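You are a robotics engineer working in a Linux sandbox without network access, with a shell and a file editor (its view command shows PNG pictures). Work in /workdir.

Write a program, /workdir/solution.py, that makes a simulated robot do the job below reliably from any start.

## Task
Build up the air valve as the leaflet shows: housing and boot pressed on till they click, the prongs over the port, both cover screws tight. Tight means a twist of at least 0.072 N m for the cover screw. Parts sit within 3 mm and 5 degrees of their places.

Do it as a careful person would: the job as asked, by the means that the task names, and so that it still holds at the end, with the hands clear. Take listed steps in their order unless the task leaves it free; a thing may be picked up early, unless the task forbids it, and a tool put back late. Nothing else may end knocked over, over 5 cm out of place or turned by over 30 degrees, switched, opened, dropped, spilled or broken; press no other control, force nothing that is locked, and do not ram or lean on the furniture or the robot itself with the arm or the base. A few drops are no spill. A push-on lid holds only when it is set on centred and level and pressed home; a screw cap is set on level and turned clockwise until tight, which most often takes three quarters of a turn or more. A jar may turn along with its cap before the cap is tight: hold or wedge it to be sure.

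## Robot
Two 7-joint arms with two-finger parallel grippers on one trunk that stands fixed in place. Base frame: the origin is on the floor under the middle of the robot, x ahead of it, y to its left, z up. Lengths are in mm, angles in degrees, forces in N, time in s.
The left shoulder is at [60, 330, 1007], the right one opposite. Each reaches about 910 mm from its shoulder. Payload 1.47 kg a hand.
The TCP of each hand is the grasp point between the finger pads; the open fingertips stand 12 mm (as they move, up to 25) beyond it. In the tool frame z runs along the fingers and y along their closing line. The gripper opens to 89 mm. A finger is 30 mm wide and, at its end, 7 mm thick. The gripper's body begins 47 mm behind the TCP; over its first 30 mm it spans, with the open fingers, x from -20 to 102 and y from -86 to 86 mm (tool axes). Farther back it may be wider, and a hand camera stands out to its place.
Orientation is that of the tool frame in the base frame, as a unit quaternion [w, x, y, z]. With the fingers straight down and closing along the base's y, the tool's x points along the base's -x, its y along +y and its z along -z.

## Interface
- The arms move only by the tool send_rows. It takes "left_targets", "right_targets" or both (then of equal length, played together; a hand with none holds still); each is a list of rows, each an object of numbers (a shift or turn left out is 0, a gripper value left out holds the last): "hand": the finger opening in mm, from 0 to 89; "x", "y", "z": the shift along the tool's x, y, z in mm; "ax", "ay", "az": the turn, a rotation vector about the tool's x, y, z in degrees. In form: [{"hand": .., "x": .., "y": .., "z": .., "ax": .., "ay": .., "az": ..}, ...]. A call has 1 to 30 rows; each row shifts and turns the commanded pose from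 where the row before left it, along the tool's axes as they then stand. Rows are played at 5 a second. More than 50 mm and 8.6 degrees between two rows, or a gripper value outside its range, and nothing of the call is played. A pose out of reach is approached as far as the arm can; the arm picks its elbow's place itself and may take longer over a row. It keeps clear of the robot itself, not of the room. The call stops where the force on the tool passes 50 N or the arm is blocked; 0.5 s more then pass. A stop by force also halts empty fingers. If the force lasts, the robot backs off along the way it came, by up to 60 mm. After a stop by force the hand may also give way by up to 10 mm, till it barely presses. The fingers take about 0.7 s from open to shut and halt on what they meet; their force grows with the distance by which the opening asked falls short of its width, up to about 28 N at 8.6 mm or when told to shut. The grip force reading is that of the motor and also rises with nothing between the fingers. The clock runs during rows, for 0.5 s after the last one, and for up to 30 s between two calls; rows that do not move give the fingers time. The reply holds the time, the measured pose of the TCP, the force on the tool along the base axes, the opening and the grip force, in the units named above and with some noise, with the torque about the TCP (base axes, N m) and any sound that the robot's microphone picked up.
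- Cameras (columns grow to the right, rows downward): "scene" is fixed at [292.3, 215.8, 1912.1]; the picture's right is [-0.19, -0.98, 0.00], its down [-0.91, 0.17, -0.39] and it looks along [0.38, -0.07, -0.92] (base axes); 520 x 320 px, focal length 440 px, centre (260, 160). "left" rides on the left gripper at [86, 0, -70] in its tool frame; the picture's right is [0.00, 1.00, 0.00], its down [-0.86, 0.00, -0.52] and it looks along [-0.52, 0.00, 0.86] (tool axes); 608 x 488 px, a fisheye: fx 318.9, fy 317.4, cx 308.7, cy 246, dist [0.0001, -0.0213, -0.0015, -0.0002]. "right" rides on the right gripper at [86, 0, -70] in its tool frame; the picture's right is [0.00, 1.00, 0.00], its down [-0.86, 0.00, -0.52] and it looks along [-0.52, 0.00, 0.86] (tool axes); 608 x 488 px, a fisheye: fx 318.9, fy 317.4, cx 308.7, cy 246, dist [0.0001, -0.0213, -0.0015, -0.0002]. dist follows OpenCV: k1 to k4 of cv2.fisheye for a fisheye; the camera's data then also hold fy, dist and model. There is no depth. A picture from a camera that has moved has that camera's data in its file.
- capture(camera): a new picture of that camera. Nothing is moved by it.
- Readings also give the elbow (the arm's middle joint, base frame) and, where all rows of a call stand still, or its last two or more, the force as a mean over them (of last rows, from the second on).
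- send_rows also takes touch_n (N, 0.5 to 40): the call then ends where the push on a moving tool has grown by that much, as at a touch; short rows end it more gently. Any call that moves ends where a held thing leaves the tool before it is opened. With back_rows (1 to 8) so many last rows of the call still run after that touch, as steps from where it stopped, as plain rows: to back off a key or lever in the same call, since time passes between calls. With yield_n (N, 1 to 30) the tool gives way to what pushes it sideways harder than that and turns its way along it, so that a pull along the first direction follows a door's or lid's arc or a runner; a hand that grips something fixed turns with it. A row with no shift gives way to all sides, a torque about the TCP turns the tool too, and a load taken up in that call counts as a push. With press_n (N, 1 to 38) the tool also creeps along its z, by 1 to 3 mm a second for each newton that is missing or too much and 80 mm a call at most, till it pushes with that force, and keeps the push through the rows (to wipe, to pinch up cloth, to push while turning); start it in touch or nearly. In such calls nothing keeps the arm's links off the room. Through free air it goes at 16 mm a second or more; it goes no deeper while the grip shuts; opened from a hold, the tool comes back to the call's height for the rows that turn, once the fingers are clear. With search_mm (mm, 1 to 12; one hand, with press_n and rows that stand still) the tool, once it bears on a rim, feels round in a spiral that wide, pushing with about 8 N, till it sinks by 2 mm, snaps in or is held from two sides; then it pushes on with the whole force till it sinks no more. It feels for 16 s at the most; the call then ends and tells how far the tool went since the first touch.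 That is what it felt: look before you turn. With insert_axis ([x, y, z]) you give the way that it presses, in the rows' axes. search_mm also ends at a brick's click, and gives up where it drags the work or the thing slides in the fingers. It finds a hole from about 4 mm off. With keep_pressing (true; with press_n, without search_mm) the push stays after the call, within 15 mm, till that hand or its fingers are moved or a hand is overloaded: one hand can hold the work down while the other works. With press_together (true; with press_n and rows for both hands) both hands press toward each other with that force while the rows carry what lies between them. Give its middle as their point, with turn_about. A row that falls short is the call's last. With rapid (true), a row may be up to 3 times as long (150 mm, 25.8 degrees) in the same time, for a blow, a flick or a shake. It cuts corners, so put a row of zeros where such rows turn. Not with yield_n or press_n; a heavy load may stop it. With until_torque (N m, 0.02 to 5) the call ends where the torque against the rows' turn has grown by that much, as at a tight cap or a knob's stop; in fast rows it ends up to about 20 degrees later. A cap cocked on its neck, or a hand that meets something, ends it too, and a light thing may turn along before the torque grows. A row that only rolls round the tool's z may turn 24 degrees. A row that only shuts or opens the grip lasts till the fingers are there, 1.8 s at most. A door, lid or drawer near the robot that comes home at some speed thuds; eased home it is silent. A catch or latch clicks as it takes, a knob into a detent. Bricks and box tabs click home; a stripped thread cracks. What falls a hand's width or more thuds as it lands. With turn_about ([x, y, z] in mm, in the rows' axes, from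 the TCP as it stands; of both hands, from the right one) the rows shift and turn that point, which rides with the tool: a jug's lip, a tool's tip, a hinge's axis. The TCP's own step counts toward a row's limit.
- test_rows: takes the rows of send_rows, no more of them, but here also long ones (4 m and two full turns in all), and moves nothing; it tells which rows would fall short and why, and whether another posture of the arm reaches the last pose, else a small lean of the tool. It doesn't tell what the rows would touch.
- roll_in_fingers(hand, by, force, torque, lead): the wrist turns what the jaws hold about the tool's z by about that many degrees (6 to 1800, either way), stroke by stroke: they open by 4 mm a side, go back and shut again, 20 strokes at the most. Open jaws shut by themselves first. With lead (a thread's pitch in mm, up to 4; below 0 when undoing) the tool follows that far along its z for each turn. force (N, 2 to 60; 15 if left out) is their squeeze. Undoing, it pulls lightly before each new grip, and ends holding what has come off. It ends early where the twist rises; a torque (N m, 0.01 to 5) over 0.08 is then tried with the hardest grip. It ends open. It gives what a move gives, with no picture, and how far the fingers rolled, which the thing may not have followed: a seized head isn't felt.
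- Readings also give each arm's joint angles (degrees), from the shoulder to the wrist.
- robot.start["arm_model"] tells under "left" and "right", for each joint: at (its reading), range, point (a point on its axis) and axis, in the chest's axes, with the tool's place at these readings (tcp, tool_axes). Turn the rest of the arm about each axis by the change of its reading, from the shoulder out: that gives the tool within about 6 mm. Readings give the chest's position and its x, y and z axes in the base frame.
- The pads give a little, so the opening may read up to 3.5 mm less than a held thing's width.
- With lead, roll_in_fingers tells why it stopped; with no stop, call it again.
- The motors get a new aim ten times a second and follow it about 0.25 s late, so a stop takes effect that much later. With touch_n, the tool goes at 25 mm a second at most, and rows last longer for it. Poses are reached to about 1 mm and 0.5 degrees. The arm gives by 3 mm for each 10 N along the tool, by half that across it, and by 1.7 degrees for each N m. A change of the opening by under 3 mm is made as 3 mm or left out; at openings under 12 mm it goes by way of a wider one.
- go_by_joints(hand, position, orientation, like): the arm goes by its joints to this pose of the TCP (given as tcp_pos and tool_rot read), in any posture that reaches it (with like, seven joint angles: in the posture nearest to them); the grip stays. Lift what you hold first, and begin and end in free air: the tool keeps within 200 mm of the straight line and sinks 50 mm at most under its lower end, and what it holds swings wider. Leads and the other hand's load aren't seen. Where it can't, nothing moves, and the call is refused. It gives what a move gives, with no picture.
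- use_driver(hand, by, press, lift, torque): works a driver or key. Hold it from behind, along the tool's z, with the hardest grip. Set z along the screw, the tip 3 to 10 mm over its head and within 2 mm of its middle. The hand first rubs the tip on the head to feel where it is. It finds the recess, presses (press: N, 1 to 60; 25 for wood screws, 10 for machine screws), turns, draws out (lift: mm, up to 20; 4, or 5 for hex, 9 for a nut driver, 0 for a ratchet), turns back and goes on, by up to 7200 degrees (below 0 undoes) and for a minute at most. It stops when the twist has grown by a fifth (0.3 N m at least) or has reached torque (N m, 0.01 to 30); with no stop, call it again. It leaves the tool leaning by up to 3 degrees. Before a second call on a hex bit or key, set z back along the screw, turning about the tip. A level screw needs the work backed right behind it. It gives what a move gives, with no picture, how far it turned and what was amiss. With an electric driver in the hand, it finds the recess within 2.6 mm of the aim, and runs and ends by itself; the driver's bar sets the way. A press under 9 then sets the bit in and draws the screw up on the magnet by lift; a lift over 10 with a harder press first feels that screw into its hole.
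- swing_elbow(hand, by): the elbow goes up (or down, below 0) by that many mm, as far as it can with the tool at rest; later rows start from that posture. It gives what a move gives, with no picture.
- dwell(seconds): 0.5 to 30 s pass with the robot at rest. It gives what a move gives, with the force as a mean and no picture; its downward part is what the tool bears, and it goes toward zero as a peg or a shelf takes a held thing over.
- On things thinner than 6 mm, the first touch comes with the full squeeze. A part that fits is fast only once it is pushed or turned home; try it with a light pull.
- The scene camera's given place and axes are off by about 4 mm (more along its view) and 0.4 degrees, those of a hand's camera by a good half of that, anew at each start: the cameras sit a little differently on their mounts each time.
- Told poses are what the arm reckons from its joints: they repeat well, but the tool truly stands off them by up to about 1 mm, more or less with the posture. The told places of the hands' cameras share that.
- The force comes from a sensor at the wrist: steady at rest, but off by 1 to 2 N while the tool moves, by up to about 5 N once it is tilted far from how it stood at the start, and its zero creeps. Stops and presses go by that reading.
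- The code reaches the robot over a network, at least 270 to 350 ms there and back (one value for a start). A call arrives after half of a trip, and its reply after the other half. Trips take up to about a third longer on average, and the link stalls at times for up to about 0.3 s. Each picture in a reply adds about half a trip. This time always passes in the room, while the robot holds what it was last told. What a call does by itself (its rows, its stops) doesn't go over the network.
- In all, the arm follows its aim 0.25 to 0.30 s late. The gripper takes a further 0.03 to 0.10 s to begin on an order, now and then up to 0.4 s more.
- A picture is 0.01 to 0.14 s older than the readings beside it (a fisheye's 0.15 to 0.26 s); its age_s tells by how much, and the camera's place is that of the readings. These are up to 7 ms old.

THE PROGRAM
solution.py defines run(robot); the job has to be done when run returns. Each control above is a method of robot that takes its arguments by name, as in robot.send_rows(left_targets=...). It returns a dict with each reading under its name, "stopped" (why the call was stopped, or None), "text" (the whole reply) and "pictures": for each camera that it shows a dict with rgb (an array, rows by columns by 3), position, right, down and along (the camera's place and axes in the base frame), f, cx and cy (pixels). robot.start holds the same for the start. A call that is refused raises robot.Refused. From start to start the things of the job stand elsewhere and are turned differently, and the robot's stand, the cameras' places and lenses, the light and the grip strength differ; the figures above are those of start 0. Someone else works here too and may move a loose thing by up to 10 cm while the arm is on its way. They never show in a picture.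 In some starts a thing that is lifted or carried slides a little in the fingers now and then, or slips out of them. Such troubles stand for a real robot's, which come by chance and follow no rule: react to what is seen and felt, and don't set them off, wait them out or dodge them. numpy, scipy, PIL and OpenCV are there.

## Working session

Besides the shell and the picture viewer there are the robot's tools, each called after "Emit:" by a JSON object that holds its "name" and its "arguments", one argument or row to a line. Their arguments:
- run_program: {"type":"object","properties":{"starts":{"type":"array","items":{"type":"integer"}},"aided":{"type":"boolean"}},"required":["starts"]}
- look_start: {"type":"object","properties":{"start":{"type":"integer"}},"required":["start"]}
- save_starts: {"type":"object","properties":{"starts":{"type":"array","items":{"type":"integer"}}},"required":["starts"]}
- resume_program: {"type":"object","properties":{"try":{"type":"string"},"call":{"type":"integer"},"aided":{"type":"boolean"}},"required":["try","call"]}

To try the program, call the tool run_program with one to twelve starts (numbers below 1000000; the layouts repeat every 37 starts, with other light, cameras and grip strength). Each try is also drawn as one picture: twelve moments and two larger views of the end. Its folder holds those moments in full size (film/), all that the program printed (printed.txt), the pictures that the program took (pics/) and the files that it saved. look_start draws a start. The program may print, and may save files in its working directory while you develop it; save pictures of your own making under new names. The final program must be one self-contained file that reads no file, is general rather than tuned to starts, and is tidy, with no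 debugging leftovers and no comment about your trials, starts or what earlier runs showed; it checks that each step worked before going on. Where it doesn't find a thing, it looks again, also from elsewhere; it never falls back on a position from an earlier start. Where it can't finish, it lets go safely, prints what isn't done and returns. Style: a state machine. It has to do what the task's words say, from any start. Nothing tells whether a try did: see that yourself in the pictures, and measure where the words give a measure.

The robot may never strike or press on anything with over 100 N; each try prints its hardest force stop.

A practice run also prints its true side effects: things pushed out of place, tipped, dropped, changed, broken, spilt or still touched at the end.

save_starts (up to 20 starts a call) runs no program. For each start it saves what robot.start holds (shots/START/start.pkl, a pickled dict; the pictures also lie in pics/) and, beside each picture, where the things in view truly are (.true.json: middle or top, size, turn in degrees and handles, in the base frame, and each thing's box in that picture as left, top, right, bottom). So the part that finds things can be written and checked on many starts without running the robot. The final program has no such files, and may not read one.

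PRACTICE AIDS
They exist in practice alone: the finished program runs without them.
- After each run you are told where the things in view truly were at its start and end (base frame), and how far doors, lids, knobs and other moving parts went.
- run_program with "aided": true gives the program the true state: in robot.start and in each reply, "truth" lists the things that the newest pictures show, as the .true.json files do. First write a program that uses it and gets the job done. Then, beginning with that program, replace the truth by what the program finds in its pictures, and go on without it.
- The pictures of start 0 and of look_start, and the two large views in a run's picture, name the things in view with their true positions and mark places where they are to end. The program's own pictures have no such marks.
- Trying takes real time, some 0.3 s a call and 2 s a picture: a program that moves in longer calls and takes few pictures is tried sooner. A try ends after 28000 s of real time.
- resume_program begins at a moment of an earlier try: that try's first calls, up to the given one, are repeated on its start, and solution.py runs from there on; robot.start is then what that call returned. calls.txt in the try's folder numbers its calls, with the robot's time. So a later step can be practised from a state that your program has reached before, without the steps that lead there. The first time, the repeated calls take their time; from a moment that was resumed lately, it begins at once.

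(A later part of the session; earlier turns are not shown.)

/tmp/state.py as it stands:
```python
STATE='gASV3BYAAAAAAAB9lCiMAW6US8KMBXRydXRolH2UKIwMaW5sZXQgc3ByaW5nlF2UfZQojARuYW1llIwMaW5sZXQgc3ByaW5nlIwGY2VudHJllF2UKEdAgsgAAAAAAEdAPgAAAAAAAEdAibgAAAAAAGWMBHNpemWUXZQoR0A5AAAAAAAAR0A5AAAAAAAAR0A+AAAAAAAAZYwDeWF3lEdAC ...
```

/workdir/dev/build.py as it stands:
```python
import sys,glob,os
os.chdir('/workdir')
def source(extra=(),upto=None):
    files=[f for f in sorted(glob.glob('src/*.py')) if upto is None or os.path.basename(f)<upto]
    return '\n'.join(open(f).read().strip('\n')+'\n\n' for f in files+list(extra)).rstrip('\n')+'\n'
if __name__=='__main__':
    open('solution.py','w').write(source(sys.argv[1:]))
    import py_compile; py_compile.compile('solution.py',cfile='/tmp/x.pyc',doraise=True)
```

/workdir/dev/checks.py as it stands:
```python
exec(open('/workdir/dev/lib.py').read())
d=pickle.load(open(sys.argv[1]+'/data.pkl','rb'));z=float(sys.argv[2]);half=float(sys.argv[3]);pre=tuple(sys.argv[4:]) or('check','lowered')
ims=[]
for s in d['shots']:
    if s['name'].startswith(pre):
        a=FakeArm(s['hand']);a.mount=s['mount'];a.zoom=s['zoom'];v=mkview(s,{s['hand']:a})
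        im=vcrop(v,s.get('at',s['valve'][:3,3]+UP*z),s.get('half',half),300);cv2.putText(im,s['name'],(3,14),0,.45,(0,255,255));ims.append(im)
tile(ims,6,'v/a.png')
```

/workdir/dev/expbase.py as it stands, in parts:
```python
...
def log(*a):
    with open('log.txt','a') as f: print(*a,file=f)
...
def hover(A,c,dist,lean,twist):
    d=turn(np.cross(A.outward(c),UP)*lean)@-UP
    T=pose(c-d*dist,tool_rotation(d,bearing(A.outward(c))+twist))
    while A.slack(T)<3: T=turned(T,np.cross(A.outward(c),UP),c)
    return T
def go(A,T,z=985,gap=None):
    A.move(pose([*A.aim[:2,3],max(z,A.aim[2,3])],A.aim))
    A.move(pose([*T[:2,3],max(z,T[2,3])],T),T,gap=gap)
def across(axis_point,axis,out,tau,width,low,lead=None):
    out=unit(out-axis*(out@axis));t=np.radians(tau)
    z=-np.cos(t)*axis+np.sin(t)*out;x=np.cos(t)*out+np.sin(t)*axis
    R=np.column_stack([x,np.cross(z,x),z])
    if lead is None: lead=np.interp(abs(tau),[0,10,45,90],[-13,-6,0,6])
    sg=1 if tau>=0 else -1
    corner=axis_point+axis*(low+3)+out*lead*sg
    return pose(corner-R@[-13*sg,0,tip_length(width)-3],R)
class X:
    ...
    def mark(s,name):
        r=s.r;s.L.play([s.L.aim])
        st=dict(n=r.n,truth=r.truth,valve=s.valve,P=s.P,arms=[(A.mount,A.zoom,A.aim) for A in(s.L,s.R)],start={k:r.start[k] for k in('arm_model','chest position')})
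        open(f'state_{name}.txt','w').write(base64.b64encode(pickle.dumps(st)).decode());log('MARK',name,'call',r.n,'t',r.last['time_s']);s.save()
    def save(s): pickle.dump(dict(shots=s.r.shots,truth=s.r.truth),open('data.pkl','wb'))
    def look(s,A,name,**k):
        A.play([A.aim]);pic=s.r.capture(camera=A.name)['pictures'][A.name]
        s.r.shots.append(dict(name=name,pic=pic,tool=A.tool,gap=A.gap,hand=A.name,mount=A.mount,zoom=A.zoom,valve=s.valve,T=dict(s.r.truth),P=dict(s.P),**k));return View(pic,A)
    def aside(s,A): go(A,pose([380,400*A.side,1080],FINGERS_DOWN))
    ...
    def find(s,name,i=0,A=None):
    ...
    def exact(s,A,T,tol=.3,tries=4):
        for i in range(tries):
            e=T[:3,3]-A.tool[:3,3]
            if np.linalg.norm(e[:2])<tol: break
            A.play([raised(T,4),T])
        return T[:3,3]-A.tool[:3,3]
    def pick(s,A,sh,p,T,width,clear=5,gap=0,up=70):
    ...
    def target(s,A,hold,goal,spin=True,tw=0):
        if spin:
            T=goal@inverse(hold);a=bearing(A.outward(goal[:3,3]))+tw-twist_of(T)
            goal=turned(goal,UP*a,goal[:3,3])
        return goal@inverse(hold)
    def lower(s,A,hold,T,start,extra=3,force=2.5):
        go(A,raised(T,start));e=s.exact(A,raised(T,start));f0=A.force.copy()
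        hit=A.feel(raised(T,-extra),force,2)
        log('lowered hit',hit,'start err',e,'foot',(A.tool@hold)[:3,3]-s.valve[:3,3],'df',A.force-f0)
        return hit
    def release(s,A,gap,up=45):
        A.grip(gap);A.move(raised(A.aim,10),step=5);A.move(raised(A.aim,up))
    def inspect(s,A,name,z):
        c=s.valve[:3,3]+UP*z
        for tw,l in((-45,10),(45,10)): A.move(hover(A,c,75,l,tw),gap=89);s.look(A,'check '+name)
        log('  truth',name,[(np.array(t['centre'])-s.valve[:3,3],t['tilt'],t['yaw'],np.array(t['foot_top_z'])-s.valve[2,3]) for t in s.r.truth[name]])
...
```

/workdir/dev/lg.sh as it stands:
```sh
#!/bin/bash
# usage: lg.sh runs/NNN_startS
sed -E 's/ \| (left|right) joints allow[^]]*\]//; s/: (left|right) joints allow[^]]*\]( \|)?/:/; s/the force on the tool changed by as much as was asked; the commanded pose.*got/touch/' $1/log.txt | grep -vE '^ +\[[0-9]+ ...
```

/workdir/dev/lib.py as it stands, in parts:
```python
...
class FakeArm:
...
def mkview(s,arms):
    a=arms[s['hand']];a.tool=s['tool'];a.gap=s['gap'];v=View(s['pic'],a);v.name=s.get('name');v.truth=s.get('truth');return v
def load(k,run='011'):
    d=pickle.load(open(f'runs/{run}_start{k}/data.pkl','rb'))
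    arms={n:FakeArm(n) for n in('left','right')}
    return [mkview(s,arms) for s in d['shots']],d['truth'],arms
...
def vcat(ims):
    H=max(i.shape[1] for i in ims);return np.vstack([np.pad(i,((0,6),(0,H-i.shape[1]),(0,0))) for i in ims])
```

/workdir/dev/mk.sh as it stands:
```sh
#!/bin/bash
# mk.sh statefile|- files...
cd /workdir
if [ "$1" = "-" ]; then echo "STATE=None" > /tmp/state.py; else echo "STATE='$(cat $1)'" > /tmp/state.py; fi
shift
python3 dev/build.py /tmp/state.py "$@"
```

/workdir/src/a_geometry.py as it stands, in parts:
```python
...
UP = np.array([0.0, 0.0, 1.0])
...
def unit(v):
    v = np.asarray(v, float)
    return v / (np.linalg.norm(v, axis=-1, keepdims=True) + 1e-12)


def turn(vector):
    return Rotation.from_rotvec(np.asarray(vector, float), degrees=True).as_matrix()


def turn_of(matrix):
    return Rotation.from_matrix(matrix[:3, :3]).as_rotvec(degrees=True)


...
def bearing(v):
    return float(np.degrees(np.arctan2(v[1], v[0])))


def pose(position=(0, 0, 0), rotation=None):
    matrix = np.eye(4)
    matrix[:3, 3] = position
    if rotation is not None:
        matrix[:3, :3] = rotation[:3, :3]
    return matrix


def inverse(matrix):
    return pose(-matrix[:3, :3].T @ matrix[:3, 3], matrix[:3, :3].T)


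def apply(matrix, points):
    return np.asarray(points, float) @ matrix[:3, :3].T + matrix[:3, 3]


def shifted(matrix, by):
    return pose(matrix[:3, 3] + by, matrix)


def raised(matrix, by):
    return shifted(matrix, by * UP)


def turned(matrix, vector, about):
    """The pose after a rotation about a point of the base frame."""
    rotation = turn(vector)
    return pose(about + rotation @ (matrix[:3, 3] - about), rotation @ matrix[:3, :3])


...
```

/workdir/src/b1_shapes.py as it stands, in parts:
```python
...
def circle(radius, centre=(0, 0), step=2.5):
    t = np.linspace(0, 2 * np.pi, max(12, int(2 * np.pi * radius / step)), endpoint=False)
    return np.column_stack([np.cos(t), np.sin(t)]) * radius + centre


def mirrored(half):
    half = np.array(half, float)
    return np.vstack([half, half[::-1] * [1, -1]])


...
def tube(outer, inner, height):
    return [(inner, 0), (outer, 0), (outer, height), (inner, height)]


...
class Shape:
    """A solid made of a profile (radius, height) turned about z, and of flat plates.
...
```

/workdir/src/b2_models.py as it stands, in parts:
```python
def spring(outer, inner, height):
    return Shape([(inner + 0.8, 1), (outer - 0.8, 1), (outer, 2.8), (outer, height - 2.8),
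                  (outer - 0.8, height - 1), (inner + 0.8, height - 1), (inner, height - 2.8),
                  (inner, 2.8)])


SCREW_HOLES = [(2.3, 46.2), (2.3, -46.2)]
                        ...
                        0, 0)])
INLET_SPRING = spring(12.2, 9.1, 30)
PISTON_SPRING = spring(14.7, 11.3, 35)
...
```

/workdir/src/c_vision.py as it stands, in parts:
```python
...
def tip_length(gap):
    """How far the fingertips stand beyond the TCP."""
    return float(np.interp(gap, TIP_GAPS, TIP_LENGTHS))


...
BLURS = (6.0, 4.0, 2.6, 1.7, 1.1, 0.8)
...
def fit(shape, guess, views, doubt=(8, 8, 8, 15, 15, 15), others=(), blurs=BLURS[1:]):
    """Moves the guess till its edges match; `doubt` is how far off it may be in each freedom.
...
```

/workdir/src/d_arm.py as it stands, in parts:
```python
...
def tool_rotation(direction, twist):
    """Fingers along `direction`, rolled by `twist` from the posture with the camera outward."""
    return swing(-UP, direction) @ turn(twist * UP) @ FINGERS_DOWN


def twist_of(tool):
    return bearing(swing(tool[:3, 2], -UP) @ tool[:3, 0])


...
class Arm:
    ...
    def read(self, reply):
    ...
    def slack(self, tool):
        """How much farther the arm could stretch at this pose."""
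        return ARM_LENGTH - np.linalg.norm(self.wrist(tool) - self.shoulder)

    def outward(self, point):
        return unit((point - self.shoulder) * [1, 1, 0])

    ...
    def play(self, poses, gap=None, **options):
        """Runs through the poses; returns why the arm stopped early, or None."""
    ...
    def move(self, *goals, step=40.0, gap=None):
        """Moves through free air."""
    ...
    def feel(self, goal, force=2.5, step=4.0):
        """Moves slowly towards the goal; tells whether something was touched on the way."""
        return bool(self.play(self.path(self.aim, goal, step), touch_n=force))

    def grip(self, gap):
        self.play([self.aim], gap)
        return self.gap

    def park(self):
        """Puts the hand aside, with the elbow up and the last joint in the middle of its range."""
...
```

```bash
cd /workdir && python3 - <<'E'
s=open('src/b2_models.py').read()
a=s.index('INLET_SPRING')
s=s[:a]+'''INLET_SPRING = spring(12.1, 9.1, 29.4)
PISTON_SPRING = spring(14.6, 11.3, 34.4)
POPPET = Shape([(0, 0), (8.75, 0), (8.75, 14), (16.1, 14), (15.9, 16.5), (5.8, 16.5), (5.8, 35.3),
                (5, 36.5), (0, 36.5)])
GASKET = Shape(tube(31.9, 24.9, 1.8))
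PISTON = Shape([(0, 0), (11, 0), (11, 12), (30.4, 12), (30.4, 22.8), (6.9, 22.8), (6.9, 45.3),
                (0, 45.3)])
BUFFER = Shape(tube(17, 7.5, 13))
RING = Shape(tube(18.9, 7.4, 4.3))
PLUNGER = Shape(tube(6, 0, 37.2), step=1.5)
BOOT = Shape([(12.6, 0), (16.3, 0), (16.3, 10.5), (9.3, 21), (6.1, 21), (6.1, 17), (12.6, 9)])
SCREW = Shape([(0, 0), (1.9, 0), (1.9, 14), (4.2, 14), (4.2, 18), (0, 18)], step=1.0)
HOUSING = Shape(
    [(15.5, 0), (22, 0), (22, 7), (36, 7), (36, 48), (31.6, 48), (31.6, 11), (21.3, 11),
     (21.3, 27.4), (15.5, 27.4)],
    [(mirrored([(49, 7.2), (45.7, 11.5), (40.2, 16.9), (35.6, 24.6), (26.6, 35.1), (24.7, 48.7),
                (21.6, 52.2), (7, 62.2), (2.3, 64), (-2, 62.2), (-17.6, 50.5), (-52.7, 52),
                (-54.6, 50.2), (-55, 39), (-53, 37.1), (-23.1, 34.3), (-29.6, 28.3),
                (-35.4, 20.6), (-39.2, 12), (-40.8, 4)]),
      [circle(36)] + [circle(2.8, c) for c in SCREW_HOLES], 48.5, 55.4)], step=2.5)
COVER = Shape(
    [(6.4, 0), (35, 0), (35, 4), (23.7, 4.5), (23.7, 21.7), (11.8, 21.7), (11.8, 30.2),
     (6.4, 30.2)],
    [(mirrored([(37.9, 11.6), (29.3, 30.3), (8.1, 57), (-3.5, 57), (-26.8, 32.8), (-39.4, 14.6),
                (-52, 7.3)]),
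      [circle(6.4)] + [circle(2.6, c) for c in SCREW_HOLES], 4, 8.4)], step=2.5)
'''
s=s.replace('46.2','46.5')
open('src/b2_models.py','w').write(s)
E
cat >> dev/expbase.py <<'E'
    def refit(s,A,sh,guess,z,others=()):
        c=s.valve[:3,3]+UP*z;V=[]
        for tw,l in((-60,5),(60,5)):
            T=hover(A,c,80,l,tw);go(A,T,985 if tw<0 else 0,89);V.append(s.look(A,'refit'))
        p,q=fit(sh,guess,V,doubt=(2,2,2,2,2,4),others=others,blurs=BLURS[2:]);log('refit',p[:3,3]-s.valve[:3,3],turn_of(p),q.mean().round(2));return p
    def cover(s):
        H=s.refit(s.R,HOUSING,raised(s.valve,-6),50,[(RING,raised(s.valve,53)),(PISTON,raised(s.valve,15))]);s.P['housing']=H
        A,sh,p=s.find('top cover');T=across(p[:3,3],p[:3,2],A.outward(s.valve[:3,3]),0,47.4,10.5)
        hold=s.pick(A,sh,p,T,47.4,6,up=130)
        T=s.target(A,hold,raised(pose(H[:3,3],turn(UP*turn_of(H)[2])),51.4),False)
        s.lower(A,hold,T,25,3,4);s.look(A,'lowered cover');s.release(A,56);s.inspect(A,'top cover',60)
        s.P['cover']=s.refit(A,COVER,raised(H,51.4),60);s.aside(A);s.mark('cover')
    def screw_pick(s,i,A=None,camera_up=True):
        A,sh,p=s.find('cover screw',i,A);head=apply(p,[0,0,16]);shank=unit(-p[:3,2]*[1,1,0]);x=-shank if camera_up else shank
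        Rr=np.column_stack([x,np.cross(-UP,x),-UP]);sg=1 if camera_up else -1
        floor=740 if head[2]<750 else 752
        T=pose(head*[1,1,0]+UP*(floor+.7)-Rr@[-sg*12,0,tip_length(9)],Rr);log('twist',twist_of(T),'slack',A.slack(T),'head',head)
        hold=s.pick(A,sh,p,T,9,5,up=50)
        v=s.look(A,'lowered screw held',at=A.tool[:3,3]+A.tool[:3,:3]@[-sg*18,0,21],half=20)
        p2,q=fit(sh,A.tool@hold,[v],doubt=(1,.3,.5,6,6,6),blurs=BLURS[2:]);log('hold tip',hold[:3,3],hold[:3,2],'->',(inverse(A.tool)@p2)[:3,3],(inverse(A.tool)@p2)[:3,2],q.mean())
        s.P['hold']=hold;s.P['hold2']=inverse(A.tool)@p2;return A
E
cat > dev/e1.py <<'E'
def run(robot):
    x=X(robot,STATE);A=x.L
    try:
        x.cover()
        i=int(np.argmax([t['centre'][1] for t in x.r.truth['cover screw']]))
        x.screw_pick(i,x.L);x.mark('screw_held')
    finally: x.save()
E
dev/mk.sh runs/013_start35/state_ringt.txt dev/expbase.py dev/e1.py
```

```text
(no output)
```

Emit:
{"name": "resume_program", "arguments": {
  "try": "013_start35",
  "call": 367,
  "aided": true
}}

```text
start 35: the program ran to its end; ended at 703 s after 75 calls; force stops 0; side effects: none; picture: runs/014_start35/film.png
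truly, at the start (base frame, mm): inlet spring middle [741.0, 264.0, 755.0], turned 26.0 degrees; inlet poppet middle [497.0, 18.0, 770.0], turned 29.0 degrees; fibre gasket middle [540.0, 345.0, 761.0], turned -90.0 degrees; piston spring middle [605.0, 289.0, 770.0], turned 175.0 degrees; valve piston middle [632.0, 415.0, 763.0], turned -118.0 degrees; rubber buffer middle [657.0, -222.0, 759.0], turned -90.0 degrees; thrust ring middle [657.0, -288.0, 762.0], turned -90.0 degrees; top cover middle [643.0, -120.0, 767.0], turned -90.0 degrees; plunger middle [595.0, -222.0, 771.0], turned -90.0 degrees; piston housing middle [637.0, 195.0, 780.0], turned -90.0 degrees; dust boot middle [605.0, -360.0, 750.0], turned -33.0 degrees; cross screwdriver middle [520.0, -195.0, 767.0], turned -90.0 degrees; mounted air valve middle [593.0, 30.0, 802.0], turned -90.0 degrees; valve board middle [595.0, 30.0, 752.0], turned -90.0 degrees
truly, at the end (base frame, mm): fibre gasket middle [600.0, 30.0, 851.0], turned -120.0 degrees; top cover middle [593.0, 31.0, 912.0], turned -91.0 degrees; plunger middle [595.0, -222.0, 771.0], turned -90.0 degrees; piston housing middle [597.0, 30.0, 872.0], turned -90.0 degrees; cover screw middle [727.0, 24.0, 743.0], turned -136.0 degrees; cover screw middle [709.0, 106.0, 743.0], turned 0.0 degrees; dust boot middle [605.0, -360.0, 750.0], turned -33.0 degrees; mounted air valve middle [593.0, 30.0, 802.0], turned -90.0 degrees; valve board middle [595.0, 30.0, 752.0], turned -90.0 degrees; valve leaflet middle [884.0, 27.0, 873.0], turned -88.0 degrees; cross screwdriver middle [520.0, -195.0, 767.0], turned -90.0 degrees
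solution.py:723: RuntimeWarning: Mean of empty slice.
  log('picked hit',hit,'err',e,'gap',g,A.gap,'df',A.force-f0,'in hand shift',apply(h2,sh.centre)-apply(hold,sh.centre),turn_of(h2@inverse(hold)),q.mean().round(2))
  ret = ret.dtype.type(ret / rcount)
solution.py:779: RuntimeWarning: Mean of empty slice.
  p2,q=fit(sh,A.tool@hold,[v],doubt=(1,.3,.5,6,6,6),blurs=BLURS[2:]);log('hold tip',hold[:3,3],hold[:3,2],'->',(inverse(A.tool)@p2)[:3,3],(inverse(A.tool)@p2)[:3,2],q.mean())
```

```bash
cd /workdir && dev/lg.sh runs/014_start35; python3 dev/checks.py runs/014_start35 60 66; cp v/a.png v/b.png; python3 - <<'E'
exec(open('/workdir/dev/lib.py').read())
d=pickle.load(open('runs/014_start35/data.pkl','rb'))
s=d['shots'][-1];a=FakeArm(s['hand']);a.mount=s['mount'];a.zoom=s['zoom'];v=mkview(s,{s['hand']:a})
im=s['pic']['rgb'][...,::-1].copy();im=(255*(im/255.)**.6).astype(np.uint8)
c,_=cv2.findContours(v.open,cv2.RETR_LIST,cv2.CHAIN_APPROX_NONE);cv2.drawContours(im,c,-1,(0,255,0))
s=d['shots'][-3];v=mkview(s,{s['hand']:a});im2=s['pic']['rgb'][...,::-1].copy();im2=(255*(im2/255.)**.6).astype(np.uint8)
c,_=cv2.findContours(v.open,cv2.RETR_LIST,cv2.CHAIN_APPROX_NONE);cv2.drawContours(im2,c,-1,(0,255,0))
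cv2.imwrite('v/a.png',vcat([np.hstack([im,im2]),cv2.imread('v/b.png')]))
E
```

```text
refit [-0.01  0.23 -5.63] [ 0.16 -0.05 -0.1 ] 0.64
found top cover [ 650.84 -118.87  751.96] tilt 0.0 q 0.51 truth [643.0, -120.0, 767.0]
picked hit False err [0.03 0.32 0.13] gap 51.3 51.3 df [-0.2  0.5 -1.7] in hand shift [-0.37  0.59  1.41] [-0.53 -0.25 -1.55] 0.53
      [400] send_rows: stopped in row 14 (right hand): touch
lowered hit True start err [-0.06  0.12  0.51] foot [ 0.75  0.62 46.96] df [0.7 0.6 1.7]
  truth top cover [(array([-7.08,  0.4 , 62.59]), 0, -91.0, array([46.59, 77.59]))]
refit [ 0.86  0.6  46.25] [ 0.26 -0.4  -0.38] 0.53
MARK cover call 422 t 674.3
found cover screw [708.76 114.76 741.2 ] tilt 81.3 q 0.34 truth [709.0, 106.0, 743.0]
twist -90.0101885124434 slack 29.081173472646924 head [708.76  98.94 743.62]
      [434] send_rows: stopped in row 3 (left hand): touch
picked hit True err None gap 0.0 0.0 df [ 0.1  0.2 -0.4] in hand shift [-0. -0.  0.] [ 0.  0. -0.] nan
hold tip [-27.11  -0.01  35.96] [ 0.99  0.   -0.15] -> [-27.11  -0.01  35.96] [ 0.99  0.   -0.15] nan
MARK screw_held call 442 t 703.3
```

View /workdir/v/a.png

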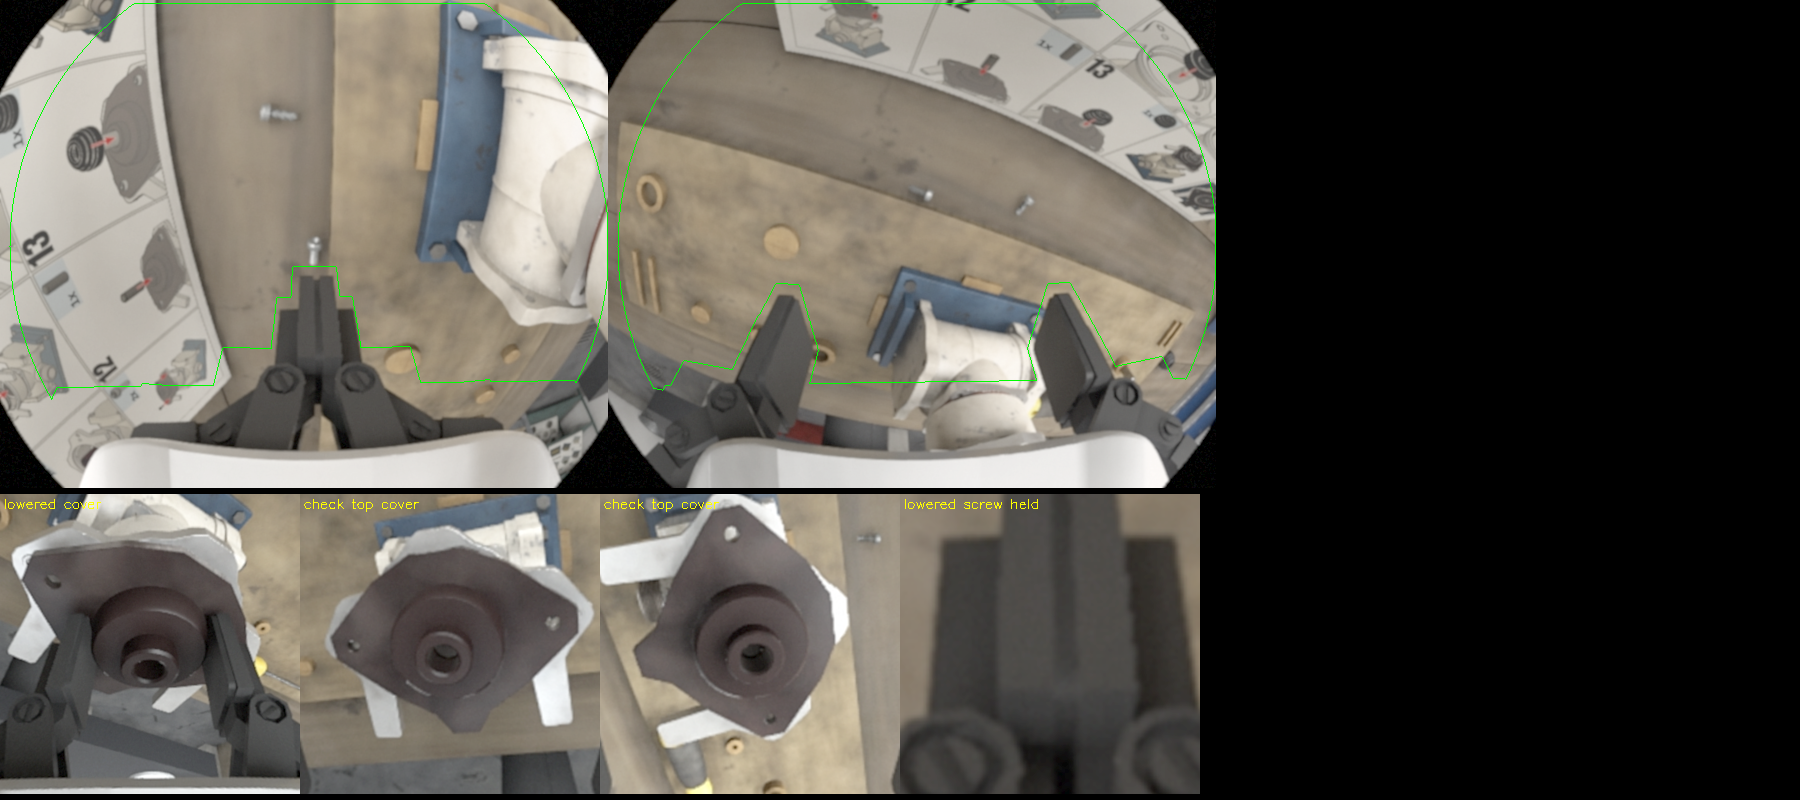

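```bash
cd /workdir && python3 - <<'E'
s=open('dev/expbase.py').read()
a=s.index('    def screw_pick')
s=s[:a]+'''    def screw_pick(s,i,A=None,lean=0):
        A,sh,p=s.find('cover screw',i,A);head=apply(p,[0,0,16]);shank=unit(-p[:3,2]*[1,1,0]);x=-shank
        Rr=np.column_stack([x,np.cross(-UP,x),-UP])@turn([0,lean,0])
        floor=740 if head[2]<750 else 752
        T=pose(head*[1,1,0]+UP*(floor+3.7)-Rr@[-12,0,tip_length(9)-3],Rr);log('twist',twist_of(T),'slack',A.slack(T),'head',head)
        hold=s.pick(A,sh,p,T,9,5,up=50)
        v=s.look(A,'lowered screw held',at=A.tool[:3,3]+A.tool[:3,:3]@[-18,0,21],half=20)
        p2,q=fit(sh,A.tool@hold,[v],doubt=(1,.3,.5,6,6,6),blurs=BLURS[2:]);log('hold tip',hold[:3,3],hold[:3,2],'->',(inverse(A.tool)@p2)[:3,3],(inverse(A.tool)@p2)[:3,2],q.mean())
        s.P['hold']=hold;s.P['hold2']=inverse(A.tool)@p2;return A
    def spy(s,A,c,name,half=25,dist=110):
        d=unit(np.array([.35,-.75*A.side,-.45]));T=pose(c,tool_rotation(d,-50*A.side));
        T=pose(c-T[:3,:3]@[20,0,dist-40],T)
        if np.linalg.norm(A.aim[:3,3]-T[:3,3])>3: go(A,T,985,89)
        return s.look(A,name,at=c,half=half)
    def screw_insert(s,A,side,b):
        hold=s.P['hold'];hole=apply(s.P['cover'],[2.3,46.5*side,8.4]);s.P['hole']=hole
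        G=pose(hole);T=G@inverse(hold);G=turned(G,UP*(b-bearing(T[:3,2])),hole);T=G@inverse(hold)
        go(A,raised(T,30),1000);A.move(raised(T,4));e=s.exact(A,raised(T,4));log('over hole',e,A.reply[A.name+'_joint angles'])
        s.look(A,'lowered over hole',at=hole,half=20)
        O=s.R if A is s.L else s.L
        s.spy(O,hole+UP*8,'lowered spy')
        hit=A.feel(raised(T,-11),2,1.5);log('in hole',hit,(A.tool@hold)[:3,3]-hole,A.force)
        s.look(A,'lowered in hole',at=hole,half=20);s.spy(O,hole+UP*8,'lowered spy')
        s.mark('screw_in')
        A.grip(16);A.move(raised(A.aim,15),step=4);s.spy(O,hole+UP*8,'lowered spy');A.move(raised(A.aim,60))
        s.P['screw']=s.refit(A,SCREW,pose(hole-UP*8),60,[(COVER,s.P['cover']),(HOUSING,s.P['housing'])]);log([(np.array(t['centre'])-hole,t['tilt']) for t in s.r.truth['cover screw']])
        s.mark('screw_set')
'''
open('dev/expbase.py','w').write(s)
E
cat > dev/e1.py <<'E'
def run(robot):
    x=X(robot,STATE);A=x.L
    try:
        i=int(np.argmin([t['centre'][1] for t in x.r.truth['cover screw']]))
        x.screw_pick(i,x.L,8);x.mark('screw_held')
        x.screw_insert(A,1,-75)
    finally: x.save()
E
dev/mk.sh runs/014_start35/state_cover.txt dev/expbase.py dev/e1.py
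```

```text
(no output)
```

Emit:
{"name": "resume_program", "arguments": {
  "try": "014_start35",
  "call": 422,
  "aided": true
}}

```text
start 35: the program crashed; ended at 740 s after 44 calls; force stops 0; side effects: none; picture: runs/015_start35/film.png
truly, at the start (base frame, mm): inlet spring middle [741.0, 264.0, 755.0], turned 26.0 degrees; inlet poppet middle [497.0, 18.0, 770.0], turned 29.0 degrees; fibre gasket middle [540.0, 345.0, 761.0], turned -90.0 degrees; piston spring middle [605.0, 289.0, 770.0], turned 175.0 degrees; valve piston middle [632.0, 415.0, 763.0], turned -118.0 degrees; rubber buffer middle [657.0, -222.0, 759.0], turned -90.0 degrees; thrust ring middle [657.0, -288.0, 762.0], turned -90.0 degrees; top cover middle [643.0, -120.0, 767.0], turned -90.0 degrees; plunger middle [595.0, -222.0, 771.0], turned -90.0 degrees; piston housing middle [637.0, 195.0, 780.0], turned -90.0 degrees; dust boot middle [605.0, -360.0, 750.0], turned -33.0 degrees; cross screwdriver middle [520.0, -195.0, 767.0], turned -90.0 degrees; mounted air valve middle [593.0, 30.0, 802.0], turned -90.0 degrees; valve board middle [595.0, 30.0, 752.0], turned -90.0 degrees
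truly, at the end (base frame, mm): valve piston middle [600.0, 31.0, 888.0], turned -156.0 degrees; top cover middle [593.0, 31.0, 912.0], turned -91.0 degrees; plunger middle [595.0, -222.0, 771.0], turned -90.0 degrees; piston housing middle [597.0, 30.0, 872.0], turned -90.0 degrees; cover screw middle [602.0, 75.0, 908.0], turned 133.0 degrees; cover screw middle [709.0, 106.0, 743.0], turned 0.0 degrees; dust boot middle [605.0, -360.0, 750.0], turned -33.0 degrees; mounted air valve middle [593.0, 30.0, 802.0], turned -90.0 degrees; valve board middle [595.0, 30.0, 752.0], turned -90.0 degrees; cross screwdriver middle [520.0, -195.0, 767.0], turned -90.0 degrees; valve leaflet middle [884.0, 27.0, 873.0], turned -88.0 degrees
Traceback (most recent call last):
  File "solution.py", line 806, in run
    x.screw_insert(A,1,-75)
    ~~~~~~~~~~~~~~^^^^^^^^^
  File "solution.py", line 796, in screw_insert
    A.grip(16);A.move(raised(A.aim,15),step=4);s.spy(O,hole+UP*8,'lowered spy');A.move(raised(A.aim,60))
                                               ~~~~~^^^^^^^^^^^^^^^^^^^^^^^^^^^
  File "solution.py", line 784, in spy
    if np.linalg.norm(A.aim[:3,3]-T[:3,3])>3: go(A,T,985,89)
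                                              ~~^^^^^^^^^^^^
  File "solution.py", line 658, in go
    A.move(pose([*A.aim[:2,3],max(z,A.aim[2,3])],A.aim))
    ~~~~~~^^^^^^^^^^^^^^^^^^^^^^^^^^^^^^^^^^^^^^^^^^^^^^
  File "solution.py", line 597, in move
    raise Trouble(f"the {self.name} hand fell short")
<run_path>.Trouble: the right hand fell short
```

```bash
cd /workdir && dev/lg.sh runs/015_start35; python3 dev/checks.py runs/015_start35 60 66
```

```text
found cover screw [718.63  25.99 741.16] tilt 77.5 q 0.39 truth [727.0, 24.0, 743.0]
twist -8.794758090870907 slack 5.379703212847858 head [734.07  23.6  744.61]
picked hit False err [ 0.11 -0.04  0.37] gap 8.7 8.7 df [0.1 0.2 0. ] in hand shift [-0.05  0.85  0.07] [ 0.55 -2.7   5.48] 0.28
hold tip [-27.96  -0.06  22.4 ] [ 1.    0.01 -0.08] -> [-27.88  -0.81  21.53] [0.99 0.1  0.03] 0.29115719295745357
MARK screw_held call 445 t 708.1
over hole [-0.13  0.04 -0.25] [2.1, 25.0, -0.8, 119.3, 101.1, 77.5, -144.2]
      [456] send_rows: stopped in row 8 (left hand): touch
in hole True [-0.22 -0.91 -3.96] [-0.2  2.  -1.3]
MARK screw_in call 463 t 735.6
```

View /workdir/v/a.png

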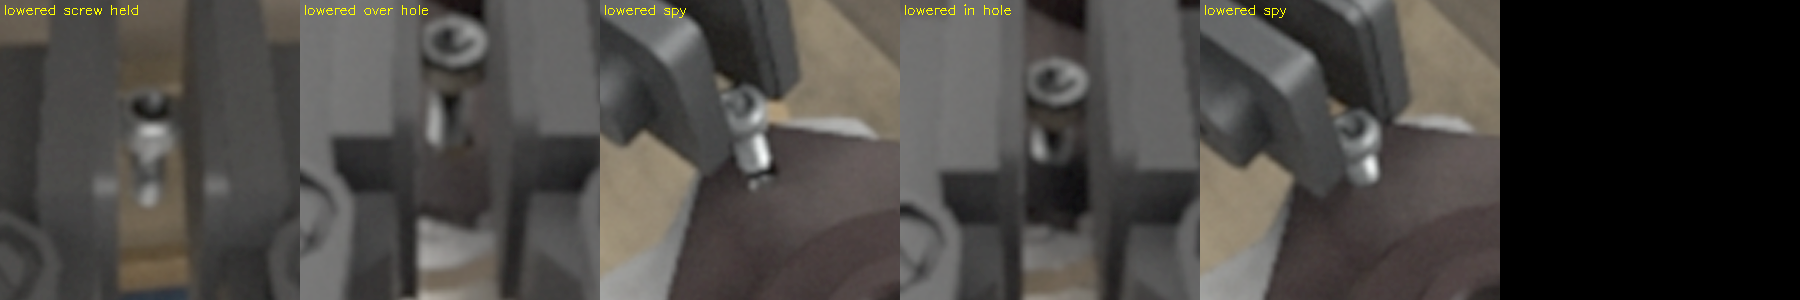

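```bash
cd /workdir && cat >> dev/expbase.py <<'E'
    def screws(s,ref): log('   screws',[(np.array(t['centre'])-ref,t['tilt'],t['yaw']) for t in s.r.truth['cover screw']],[(np.array(t['centre'])-s.valve[:3,3],t['yaw']) for t in s.r.truth['top cover']])
    def peek(s,A,c,name,half=14):
        V=[]
        for tw in(-70,20):
            A.move(hover(A,c,45,3,tw),gap=50);V.append(s.look(A,name,at=c,half=half))
        s.screws(s.P['hole']);return V
    def roll(s,A,**k):
        d=s.r.roll_in_fingers(hand=A.name,**k);A.read(d);A.aim=A.tool;log('rolled',k,A.tool[:3,3]-s.P['hole'],twist_of(A.tool),A.force,A.torque,A.gap,d['time_s'],[k for k in d if not k.startswith(('left','right'))])
E
cat > dev/e1.py <<'E'
def run(robot):
    x=X(robot,STATE);A=x.L;hole=x.P['hole']
    try:
        x.R.aim=x.R.tool;x.R.play([shifted(x.R.aim,[-60,-80,40])]);x.R.park()
        A.grip(16);A.move(raised(A.aim,15),step=4);A.move(raised(A.aim,60))
        A.move(hover(A,hole,100,3,-70))
        V=x.peek(A,hole+UP*10,'check screw')
        p,q=fit(SCREW,pose(hole-UP*4),V,doubt=(2,2,2,6,6,6),others=[(COVER,x.P['cover'])],blurs=BLURS[2:]);log('screw',p[:3,3]-hole,turn_of(p),q.mean())
        x.mark('screw_set')
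        head=apply(p,[0,0,16])
        T=pose(head*[1,1,0]+UP*(head[2]-3+tip_length(9)),tool_rotation(-UP,0))
        A.move(raised(T,20),gap=16);log(A.feel(T,3));log(x.exact(A,T));A.grip(0);log(A.gap,A.force,A.torque)
        x.roll(A,by=720,lead=0.7,torque=0.075)
        x.look(A,'check rolled',at=hole,half=20);x.screws(hole)
        x.roll(A,by=720,lead=0.7,torque=0.075)
        x.look(A,'check rolled',at=hole,half=20);x.screws(hole);x.mark('rolled')
        A.move(raised(A.aim,30));x.peek(A,hole+UP*6,'check screw')
    finally: x.save()
E
dev/mk.sh runs/015_start35/state_screw_in.txt dev/expbase.py dev/e1.py
```

```text
(no output)
```

Emit:
{"name": "resume_program", "arguments": {
  "try": "015_start35",
  "call": 463,
  "aided": true
}}

```text
start 35: the program ran to its end; ended at 785 s after 31 calls; force stops 0; side effects: none; picture: runs/016_start35/film.png
truly, at the start (base frame, mm): inlet spring middle [741.0, 264.0, 755.0], turned 26.0 degrees; inlet poppet middle [497.0, 18.0, 770.0], turned 29.0 degrees; fibre gasket middle [540.0, 345.0, 761.0], turned -90.0 degrees; piston spring middle [605.0, 289.0, 770.0], turned 175.0 degrees; valve piston middle [632.0, 415.0, 763.0], turned -118.0 degrees; rubber buffer middle [657.0, -222.0, 759.0], turned -90.0 degrees; thrust ring middle [657.0, -288.0, 762.0], turned -90.0 degrees; top cover middle [643.0, -120.0, 767.0], turned -90.0 degrees; plunger middle [595.0, -222.0, 771.0], turned -90.0 degrees; piston housing middle [637.0, 195.0, 780.0], turned -90.0 degrees; dust boot middle [605.0, -360.0, 750.0], turned -33.0 degrees; cross screwdriver middle [520.0, -195.0, 767.0], turned -90.0 degrees; mounted air valve middle [593.0, 30.0, 802.0], turned -90.0 degrees; valve board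 middle [595.0, 30.0, 752.0], turned -90.0 degrees
truly, at the end (base frame, mm): fibre gasket middle [600.0, 31.0, 851.0], turned -120.0 degrees; top cover middle [592.0, 32.0, 912.0], turned -91.0 degrees; plunger middle [595.0, -222.0, 771.0], turned -90.0 degrees; piston housing middle [596.0, 31.0, 872.0], turned -91.0 degrees; cover screw middle [602.0, 76.0, 908.0], turned 118.0 degrees; cover screw middle [709.0, 106.0, 743.0], turned 0.0 degrees; dust boot middle [605.0, -360.0, 750.0], turned -33.0 degrees; mounted air valve middle [593.0, 31.0, 802.0], turned -90.0 degrees; valve board middle [595.0, 30.0, 752.0], turned -90.0 degrees; valve leaflet middle [884.0, 27.0, 873.0], turned -88.0 degrees; cross screwdriver middle [520.0, -195.0, 767.0], turned -90.0 degrees
```

```bash
cd /workdir && dev/lg.sh runs/016_start35 600; python3 dev/checks.py runs/016_start35 60 66
```

```text
   screws [(array([-1.49, -2.65,  3.71]), 31, 118.0), (array([ 105.51,   28.35, -161.29]), 80, 0.0)] [(array([-8.08,  1.4 , 62.59]), -91.0)]
screw [-1.51  0.93 -4.97] [ 0.97  1.69 -0.  ] 0.18513971559003173
MARK screw_set call 476 t 758.9
False
[-0.15  0.22 -1.27]
0.0 [-0.4 -0.5  5.8] [-0.08 -0.03 -0.02]
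      [481] roll_in_fingers: fingers rolled: 0.0 | strokes: 0 | stopped: the jaws are shut, and hold nothing
rolled {'by': 720, 'lead': 0.7, 'torque': 0.075} [-0.99  0.85 38.41] 0.0 [-0.4  0.2  0.3] [-0.04 -0.05 -0.02] 0.0 767.0 ['stopped', 'text', 'time_s', 'chest position', 'chest axes', 'fingers rolled', 'strokes', 'truth', 'pictures']
   screws [(array([-1.49, -0.65,  4.71]), 12, 118.0), (array([ 105.51,   28.35, -161.29]), 80, 0.0)] [(array([-8.08,  1.4 , 62.59]), -91.0)]
      [484] roll_in_fingers: fingers rolled: 0.0 | strokes: 0 | stopped: the jaws are shut, and hold nothing
rolled {'by': 720, 'lead': 0.7, 'torque': 0.075} [-0.99  0.85 38.11] 0.0 [-0.4  0.4 -0.9] [-0.08 -0.05 -0.02] 0.0 771.0 ['stopped', 'text', 'time_s', 'chest position', 'chest axes', 'fingers rolled', 'strokes', 'truth', 'pictures']
   screws [(array([-1.49, -1.65,  3.71]), 12, 118.0), (array([ 105.51,   28.35, -161.29]), 80, 0.0)] [(array([-8.08,  1.4 , 62.59]), -91.0)]
MARK rolled call 487 t 773.7
   screws [(array([-1.49, -1.65,  3.71]), 12, 118.0), (array([ 105.51,   28.35, -161.29]), 80, 0.0)] [(array([-8.08,  1.4 , 62.59]), -91.0)]
```

View /workdir/v/a.png

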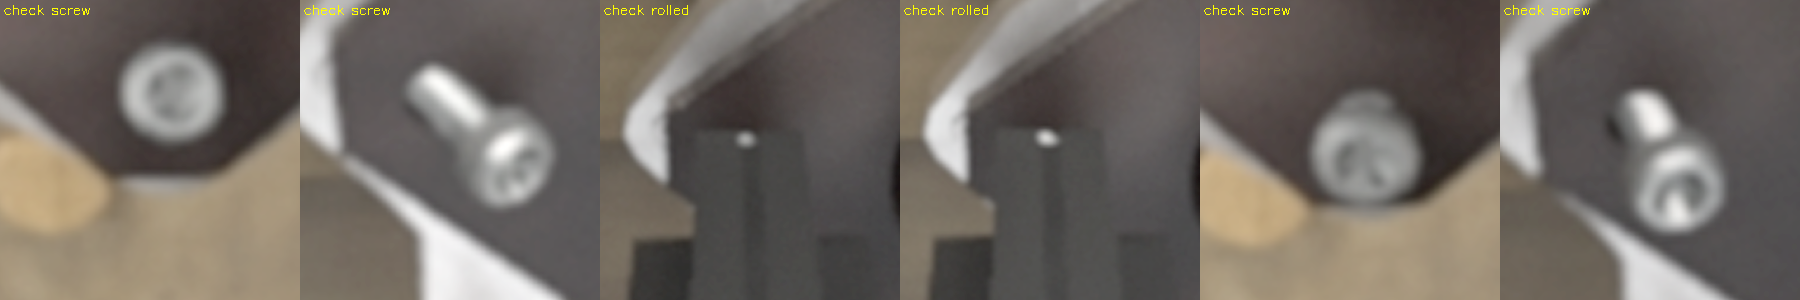

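```bash
cd /workdir && cat >> dev/expbase.py <<'E'
    def over_hole(s,A,side,b):
        hold=s.P['hold'];hole=apply(s.P['housing'],[2.3,46.5*side,55.4]);s.P['hole']=hole
        G=pose(hole);T=G@inverse(hold);G=turned(G,UP*(b-bearing(T[:3,2])),hole);T=G@inverse(hold)
        go(A,raised(T,30),1000);A.move(raised(T,8));e=s.exact(A,raised(T,8));log('over hole',e,A.reply[A.name+'_joint angles']);return T
E
cat > dev/e1.py <<'E'
def run(robot):
    x=X(robot,STATE);A=x.L
    try:
        T=x.over_hole(A,1,-70);hole=x.P['hole'];hold=x.P['hold'];log(hole,x.P['cover'][:3,3],x.P['housing'][:3,3])
        for dx,dy in[(0,0),(.8,0),(0,.8),(-.8,0),(0,-.8),(.8,.8),(-.8,.8),(-.8,-.8),(.8,-.8),(1.6,0),(0,1.6),(-1.6,0),(0,-1.6)]:
            U=shifted(T,[dx,dy,0]);A.move(raised(U,7));f0=A.force.copy()
            hit=A.feel(raised(U,-7),2,1);log(dx,dy,'hit',hit,(A.tool@hold)[:3,3]-hole,A.force-f0)
            x.look(A,'check %s %s'%(dx,dy),at=hole+UP*8,half=16);x.screws(hole)
            A.move(raised(A.aim,7))
    finally: x.save()
E
dev/mk.sh runs/015_start35/state_screw_held.txt dev/expbase.py dev/e1.py
```

```text
(no output)
```

Emit:
{"name": "resume_program", "arguments": {
  "try": "015_start35",
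  "call": 445,
  "aided": true
}}

```text
start 35: the program ran to its end; ended at 806 s after 72 calls; force stops 0; side effects: av screw is still touched; picture: runs/017_start35/film.png
truly, at the start (base frame, mm): inlet spring middle [741.0, 264.0, 755.0], turned 26.0 degrees; inlet poppet middle [497.0, 18.0, 770.0], turned 29.0 degrees; fibre gasket middle [540.0, 345.0, 761.0], turned -90.0 degrees; piston spring middle [605.0, 289.0, 770.0], turned 175.0 degrees; valve piston middle [632.0, 415.0, 763.0], turned -118.0 degrees; rubber buffer middle [657.0, -222.0, 759.0], turned -90.0 degrees; thrust ring middle [657.0, -288.0, 762.0], turned -90.0 degrees; top cover middle [643.0, -120.0, 767.0], turned -90.0 degrees; plunger middle [595.0, -222.0, 771.0], turned -90.0 degrees; piston housing middle [637.0, 195.0, 780.0], turned -90.0 degrees; dust boot middle [605.0, -360.0, 750.0], turned -33.0 degrees; cross screwdriver middle [520.0, -195.0, 767.0], turned -90.0 degrees; mounted air valve middle [593.0, 30.0, 802.0], turned -90.0 degrees; valve board middle [595.0, 30.0, 752.0], turned -90.0 degrees
truly, at the end (base frame, mm): fibre gasket middle [600.0, 31.0, 851.0], turned -119.0 degrees; top cover middle [592.0, 30.0, 912.0], turned -90.0 degrees; plunger middle [595.0, -222.0, 771.0], turned -90.0 degrees; piston housing middle [596.0, 31.0, 872.0], turned -90.0 degrees; cover screw middle [601.0, 75.0, 920.0], turned 126.0 degrees; dust boot middle [605.0, -360.0, 750.0], turned -33.0 degrees; mounted air valve middle [593.0, 31.0, 802.0], turned -90.0 degrees; valve board middle [595.0, 30.0, 752.0], turned -90.0 degrees; valve leaflet middle [884.0, 27.0, 873.0], turned -88.0 degrees; cross screwdriver middle [520.0, -195.0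, 767.0], turned -90.0 degrees
```

```bash
cd /workdir && dev/lg.sh runs/017_start35 600 | grep -v send_rows | sed 's/, (array(\[ *10[0-9].*0.0)\]/]/'; python3 dev/checks.py runs/017_start35 60 66
```

```text
over hole [ 0.1  -0.16  0.17] [5.3, 22.1, -2.6, 124.1, 107.9, 74.8, -147.3]
[602.4   77.18 899.31] [600.94  31.21 895.66] [600.06  30.84 843.78]
0 0 hit True [ 0.09 -0.56 -2.84] [ 0.2 -0.1  1. ]
   screws [(array([-0.4 , -0.18,  5.69]), 0, 126.0)]
0.8 0 hit True [ 0.26 -0.32 -2.9 ] [-0.3 -0.3  0.9]
   screws [(array([ 0.6 , -0.18,  5.69]), 0, 125.0)]
0 0.8 hit True [ 0.3  -0.38 -2.67] [-0.3 -0.7 -0.1]
   screws [(array([ 0.6 , -0.18,  5.69]), 0, 125.0)]
-0.8 0 hit True [-2.28 -1.64  1.43] [ 0.1 -0.5  0.4]
   screws [(array([-2.4 , -2.18,  9.69]), 1, 125.0)] [(array([-8.08, -0.6 , 62.59]), -89.0)]
0 -0.8 hit True [ 0.22 -0.14 -2.87] [0.5 0.  0.4]
   screws [(array([-0.4 , -0.18,  5.69]), 0, 125.0)]
0.8 0.8 hit True [1.26 1.91 1.41] [ 0.8  0.4 -1.2]
   screws [(array([1.6 , 1.82, 9.69]), 0, 126.0)] [(array([-7.08,  0.4 , 62.59]), -91.0)]
-0.8 0.8 hit True [-0.66  0.21 -2.6 ] [-0.4 -0.4 -0.7]
   screws [(array([-0.4 , -0.18,  5.69]), 0, 125.0)] [(array([-7.08,  0.4 , 62.59]), -91.0)]
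-0.8 -0.8 hit True [-0.41 -0.39 -0.64] [-0.6  1.6  0.7]
   screws [(array([-0.4 , -0.18,  6.69]), 0, 126.0)] [(array([-8.08,  0.4 , 62.59]), -91.0)]
0.8 -0.8 hit True [ 1.   -0.84  5.95] [-0.1  0.1  0.1]
   screws [(array([ 0.6 , -1.18, 14.69]), 0, 126.0)] [(array([-7.08,  0.4 , 62.59]), -91.0)]
1.6 0 hit True [ 1.6  -0.04  1.67] [0.2 0.2 0.7]
   screws [(array([ 1.6 , -0.18,  9.69]), 0, 126.0)] [(array([-7.08,  0.4 , 62.59]), -91.0)]
0 1.6 hit True [-0.07  0.62  0.9 ] [-0.5 -0.7  0.1]
   screws [(array([-0.4 ,  0.82,  8.69]), 0, 125.0)] [(array([-7.08,  0.4 , 62.59]), -91.0)]
-1.6 0 hit True [-1.31  0.53  5.66] [-0.1 -0.2  0. ]
   screws [(array([-1.4 ,  0.82, 13.69]), 0, 126.0)]
0 -1.6 hit True [-0.68 -0.88  4.37] [-0.1  0.3  0.1]
   screws [(array([-1.4 , -1.18, 12.69]), 0, 126.0)]
```

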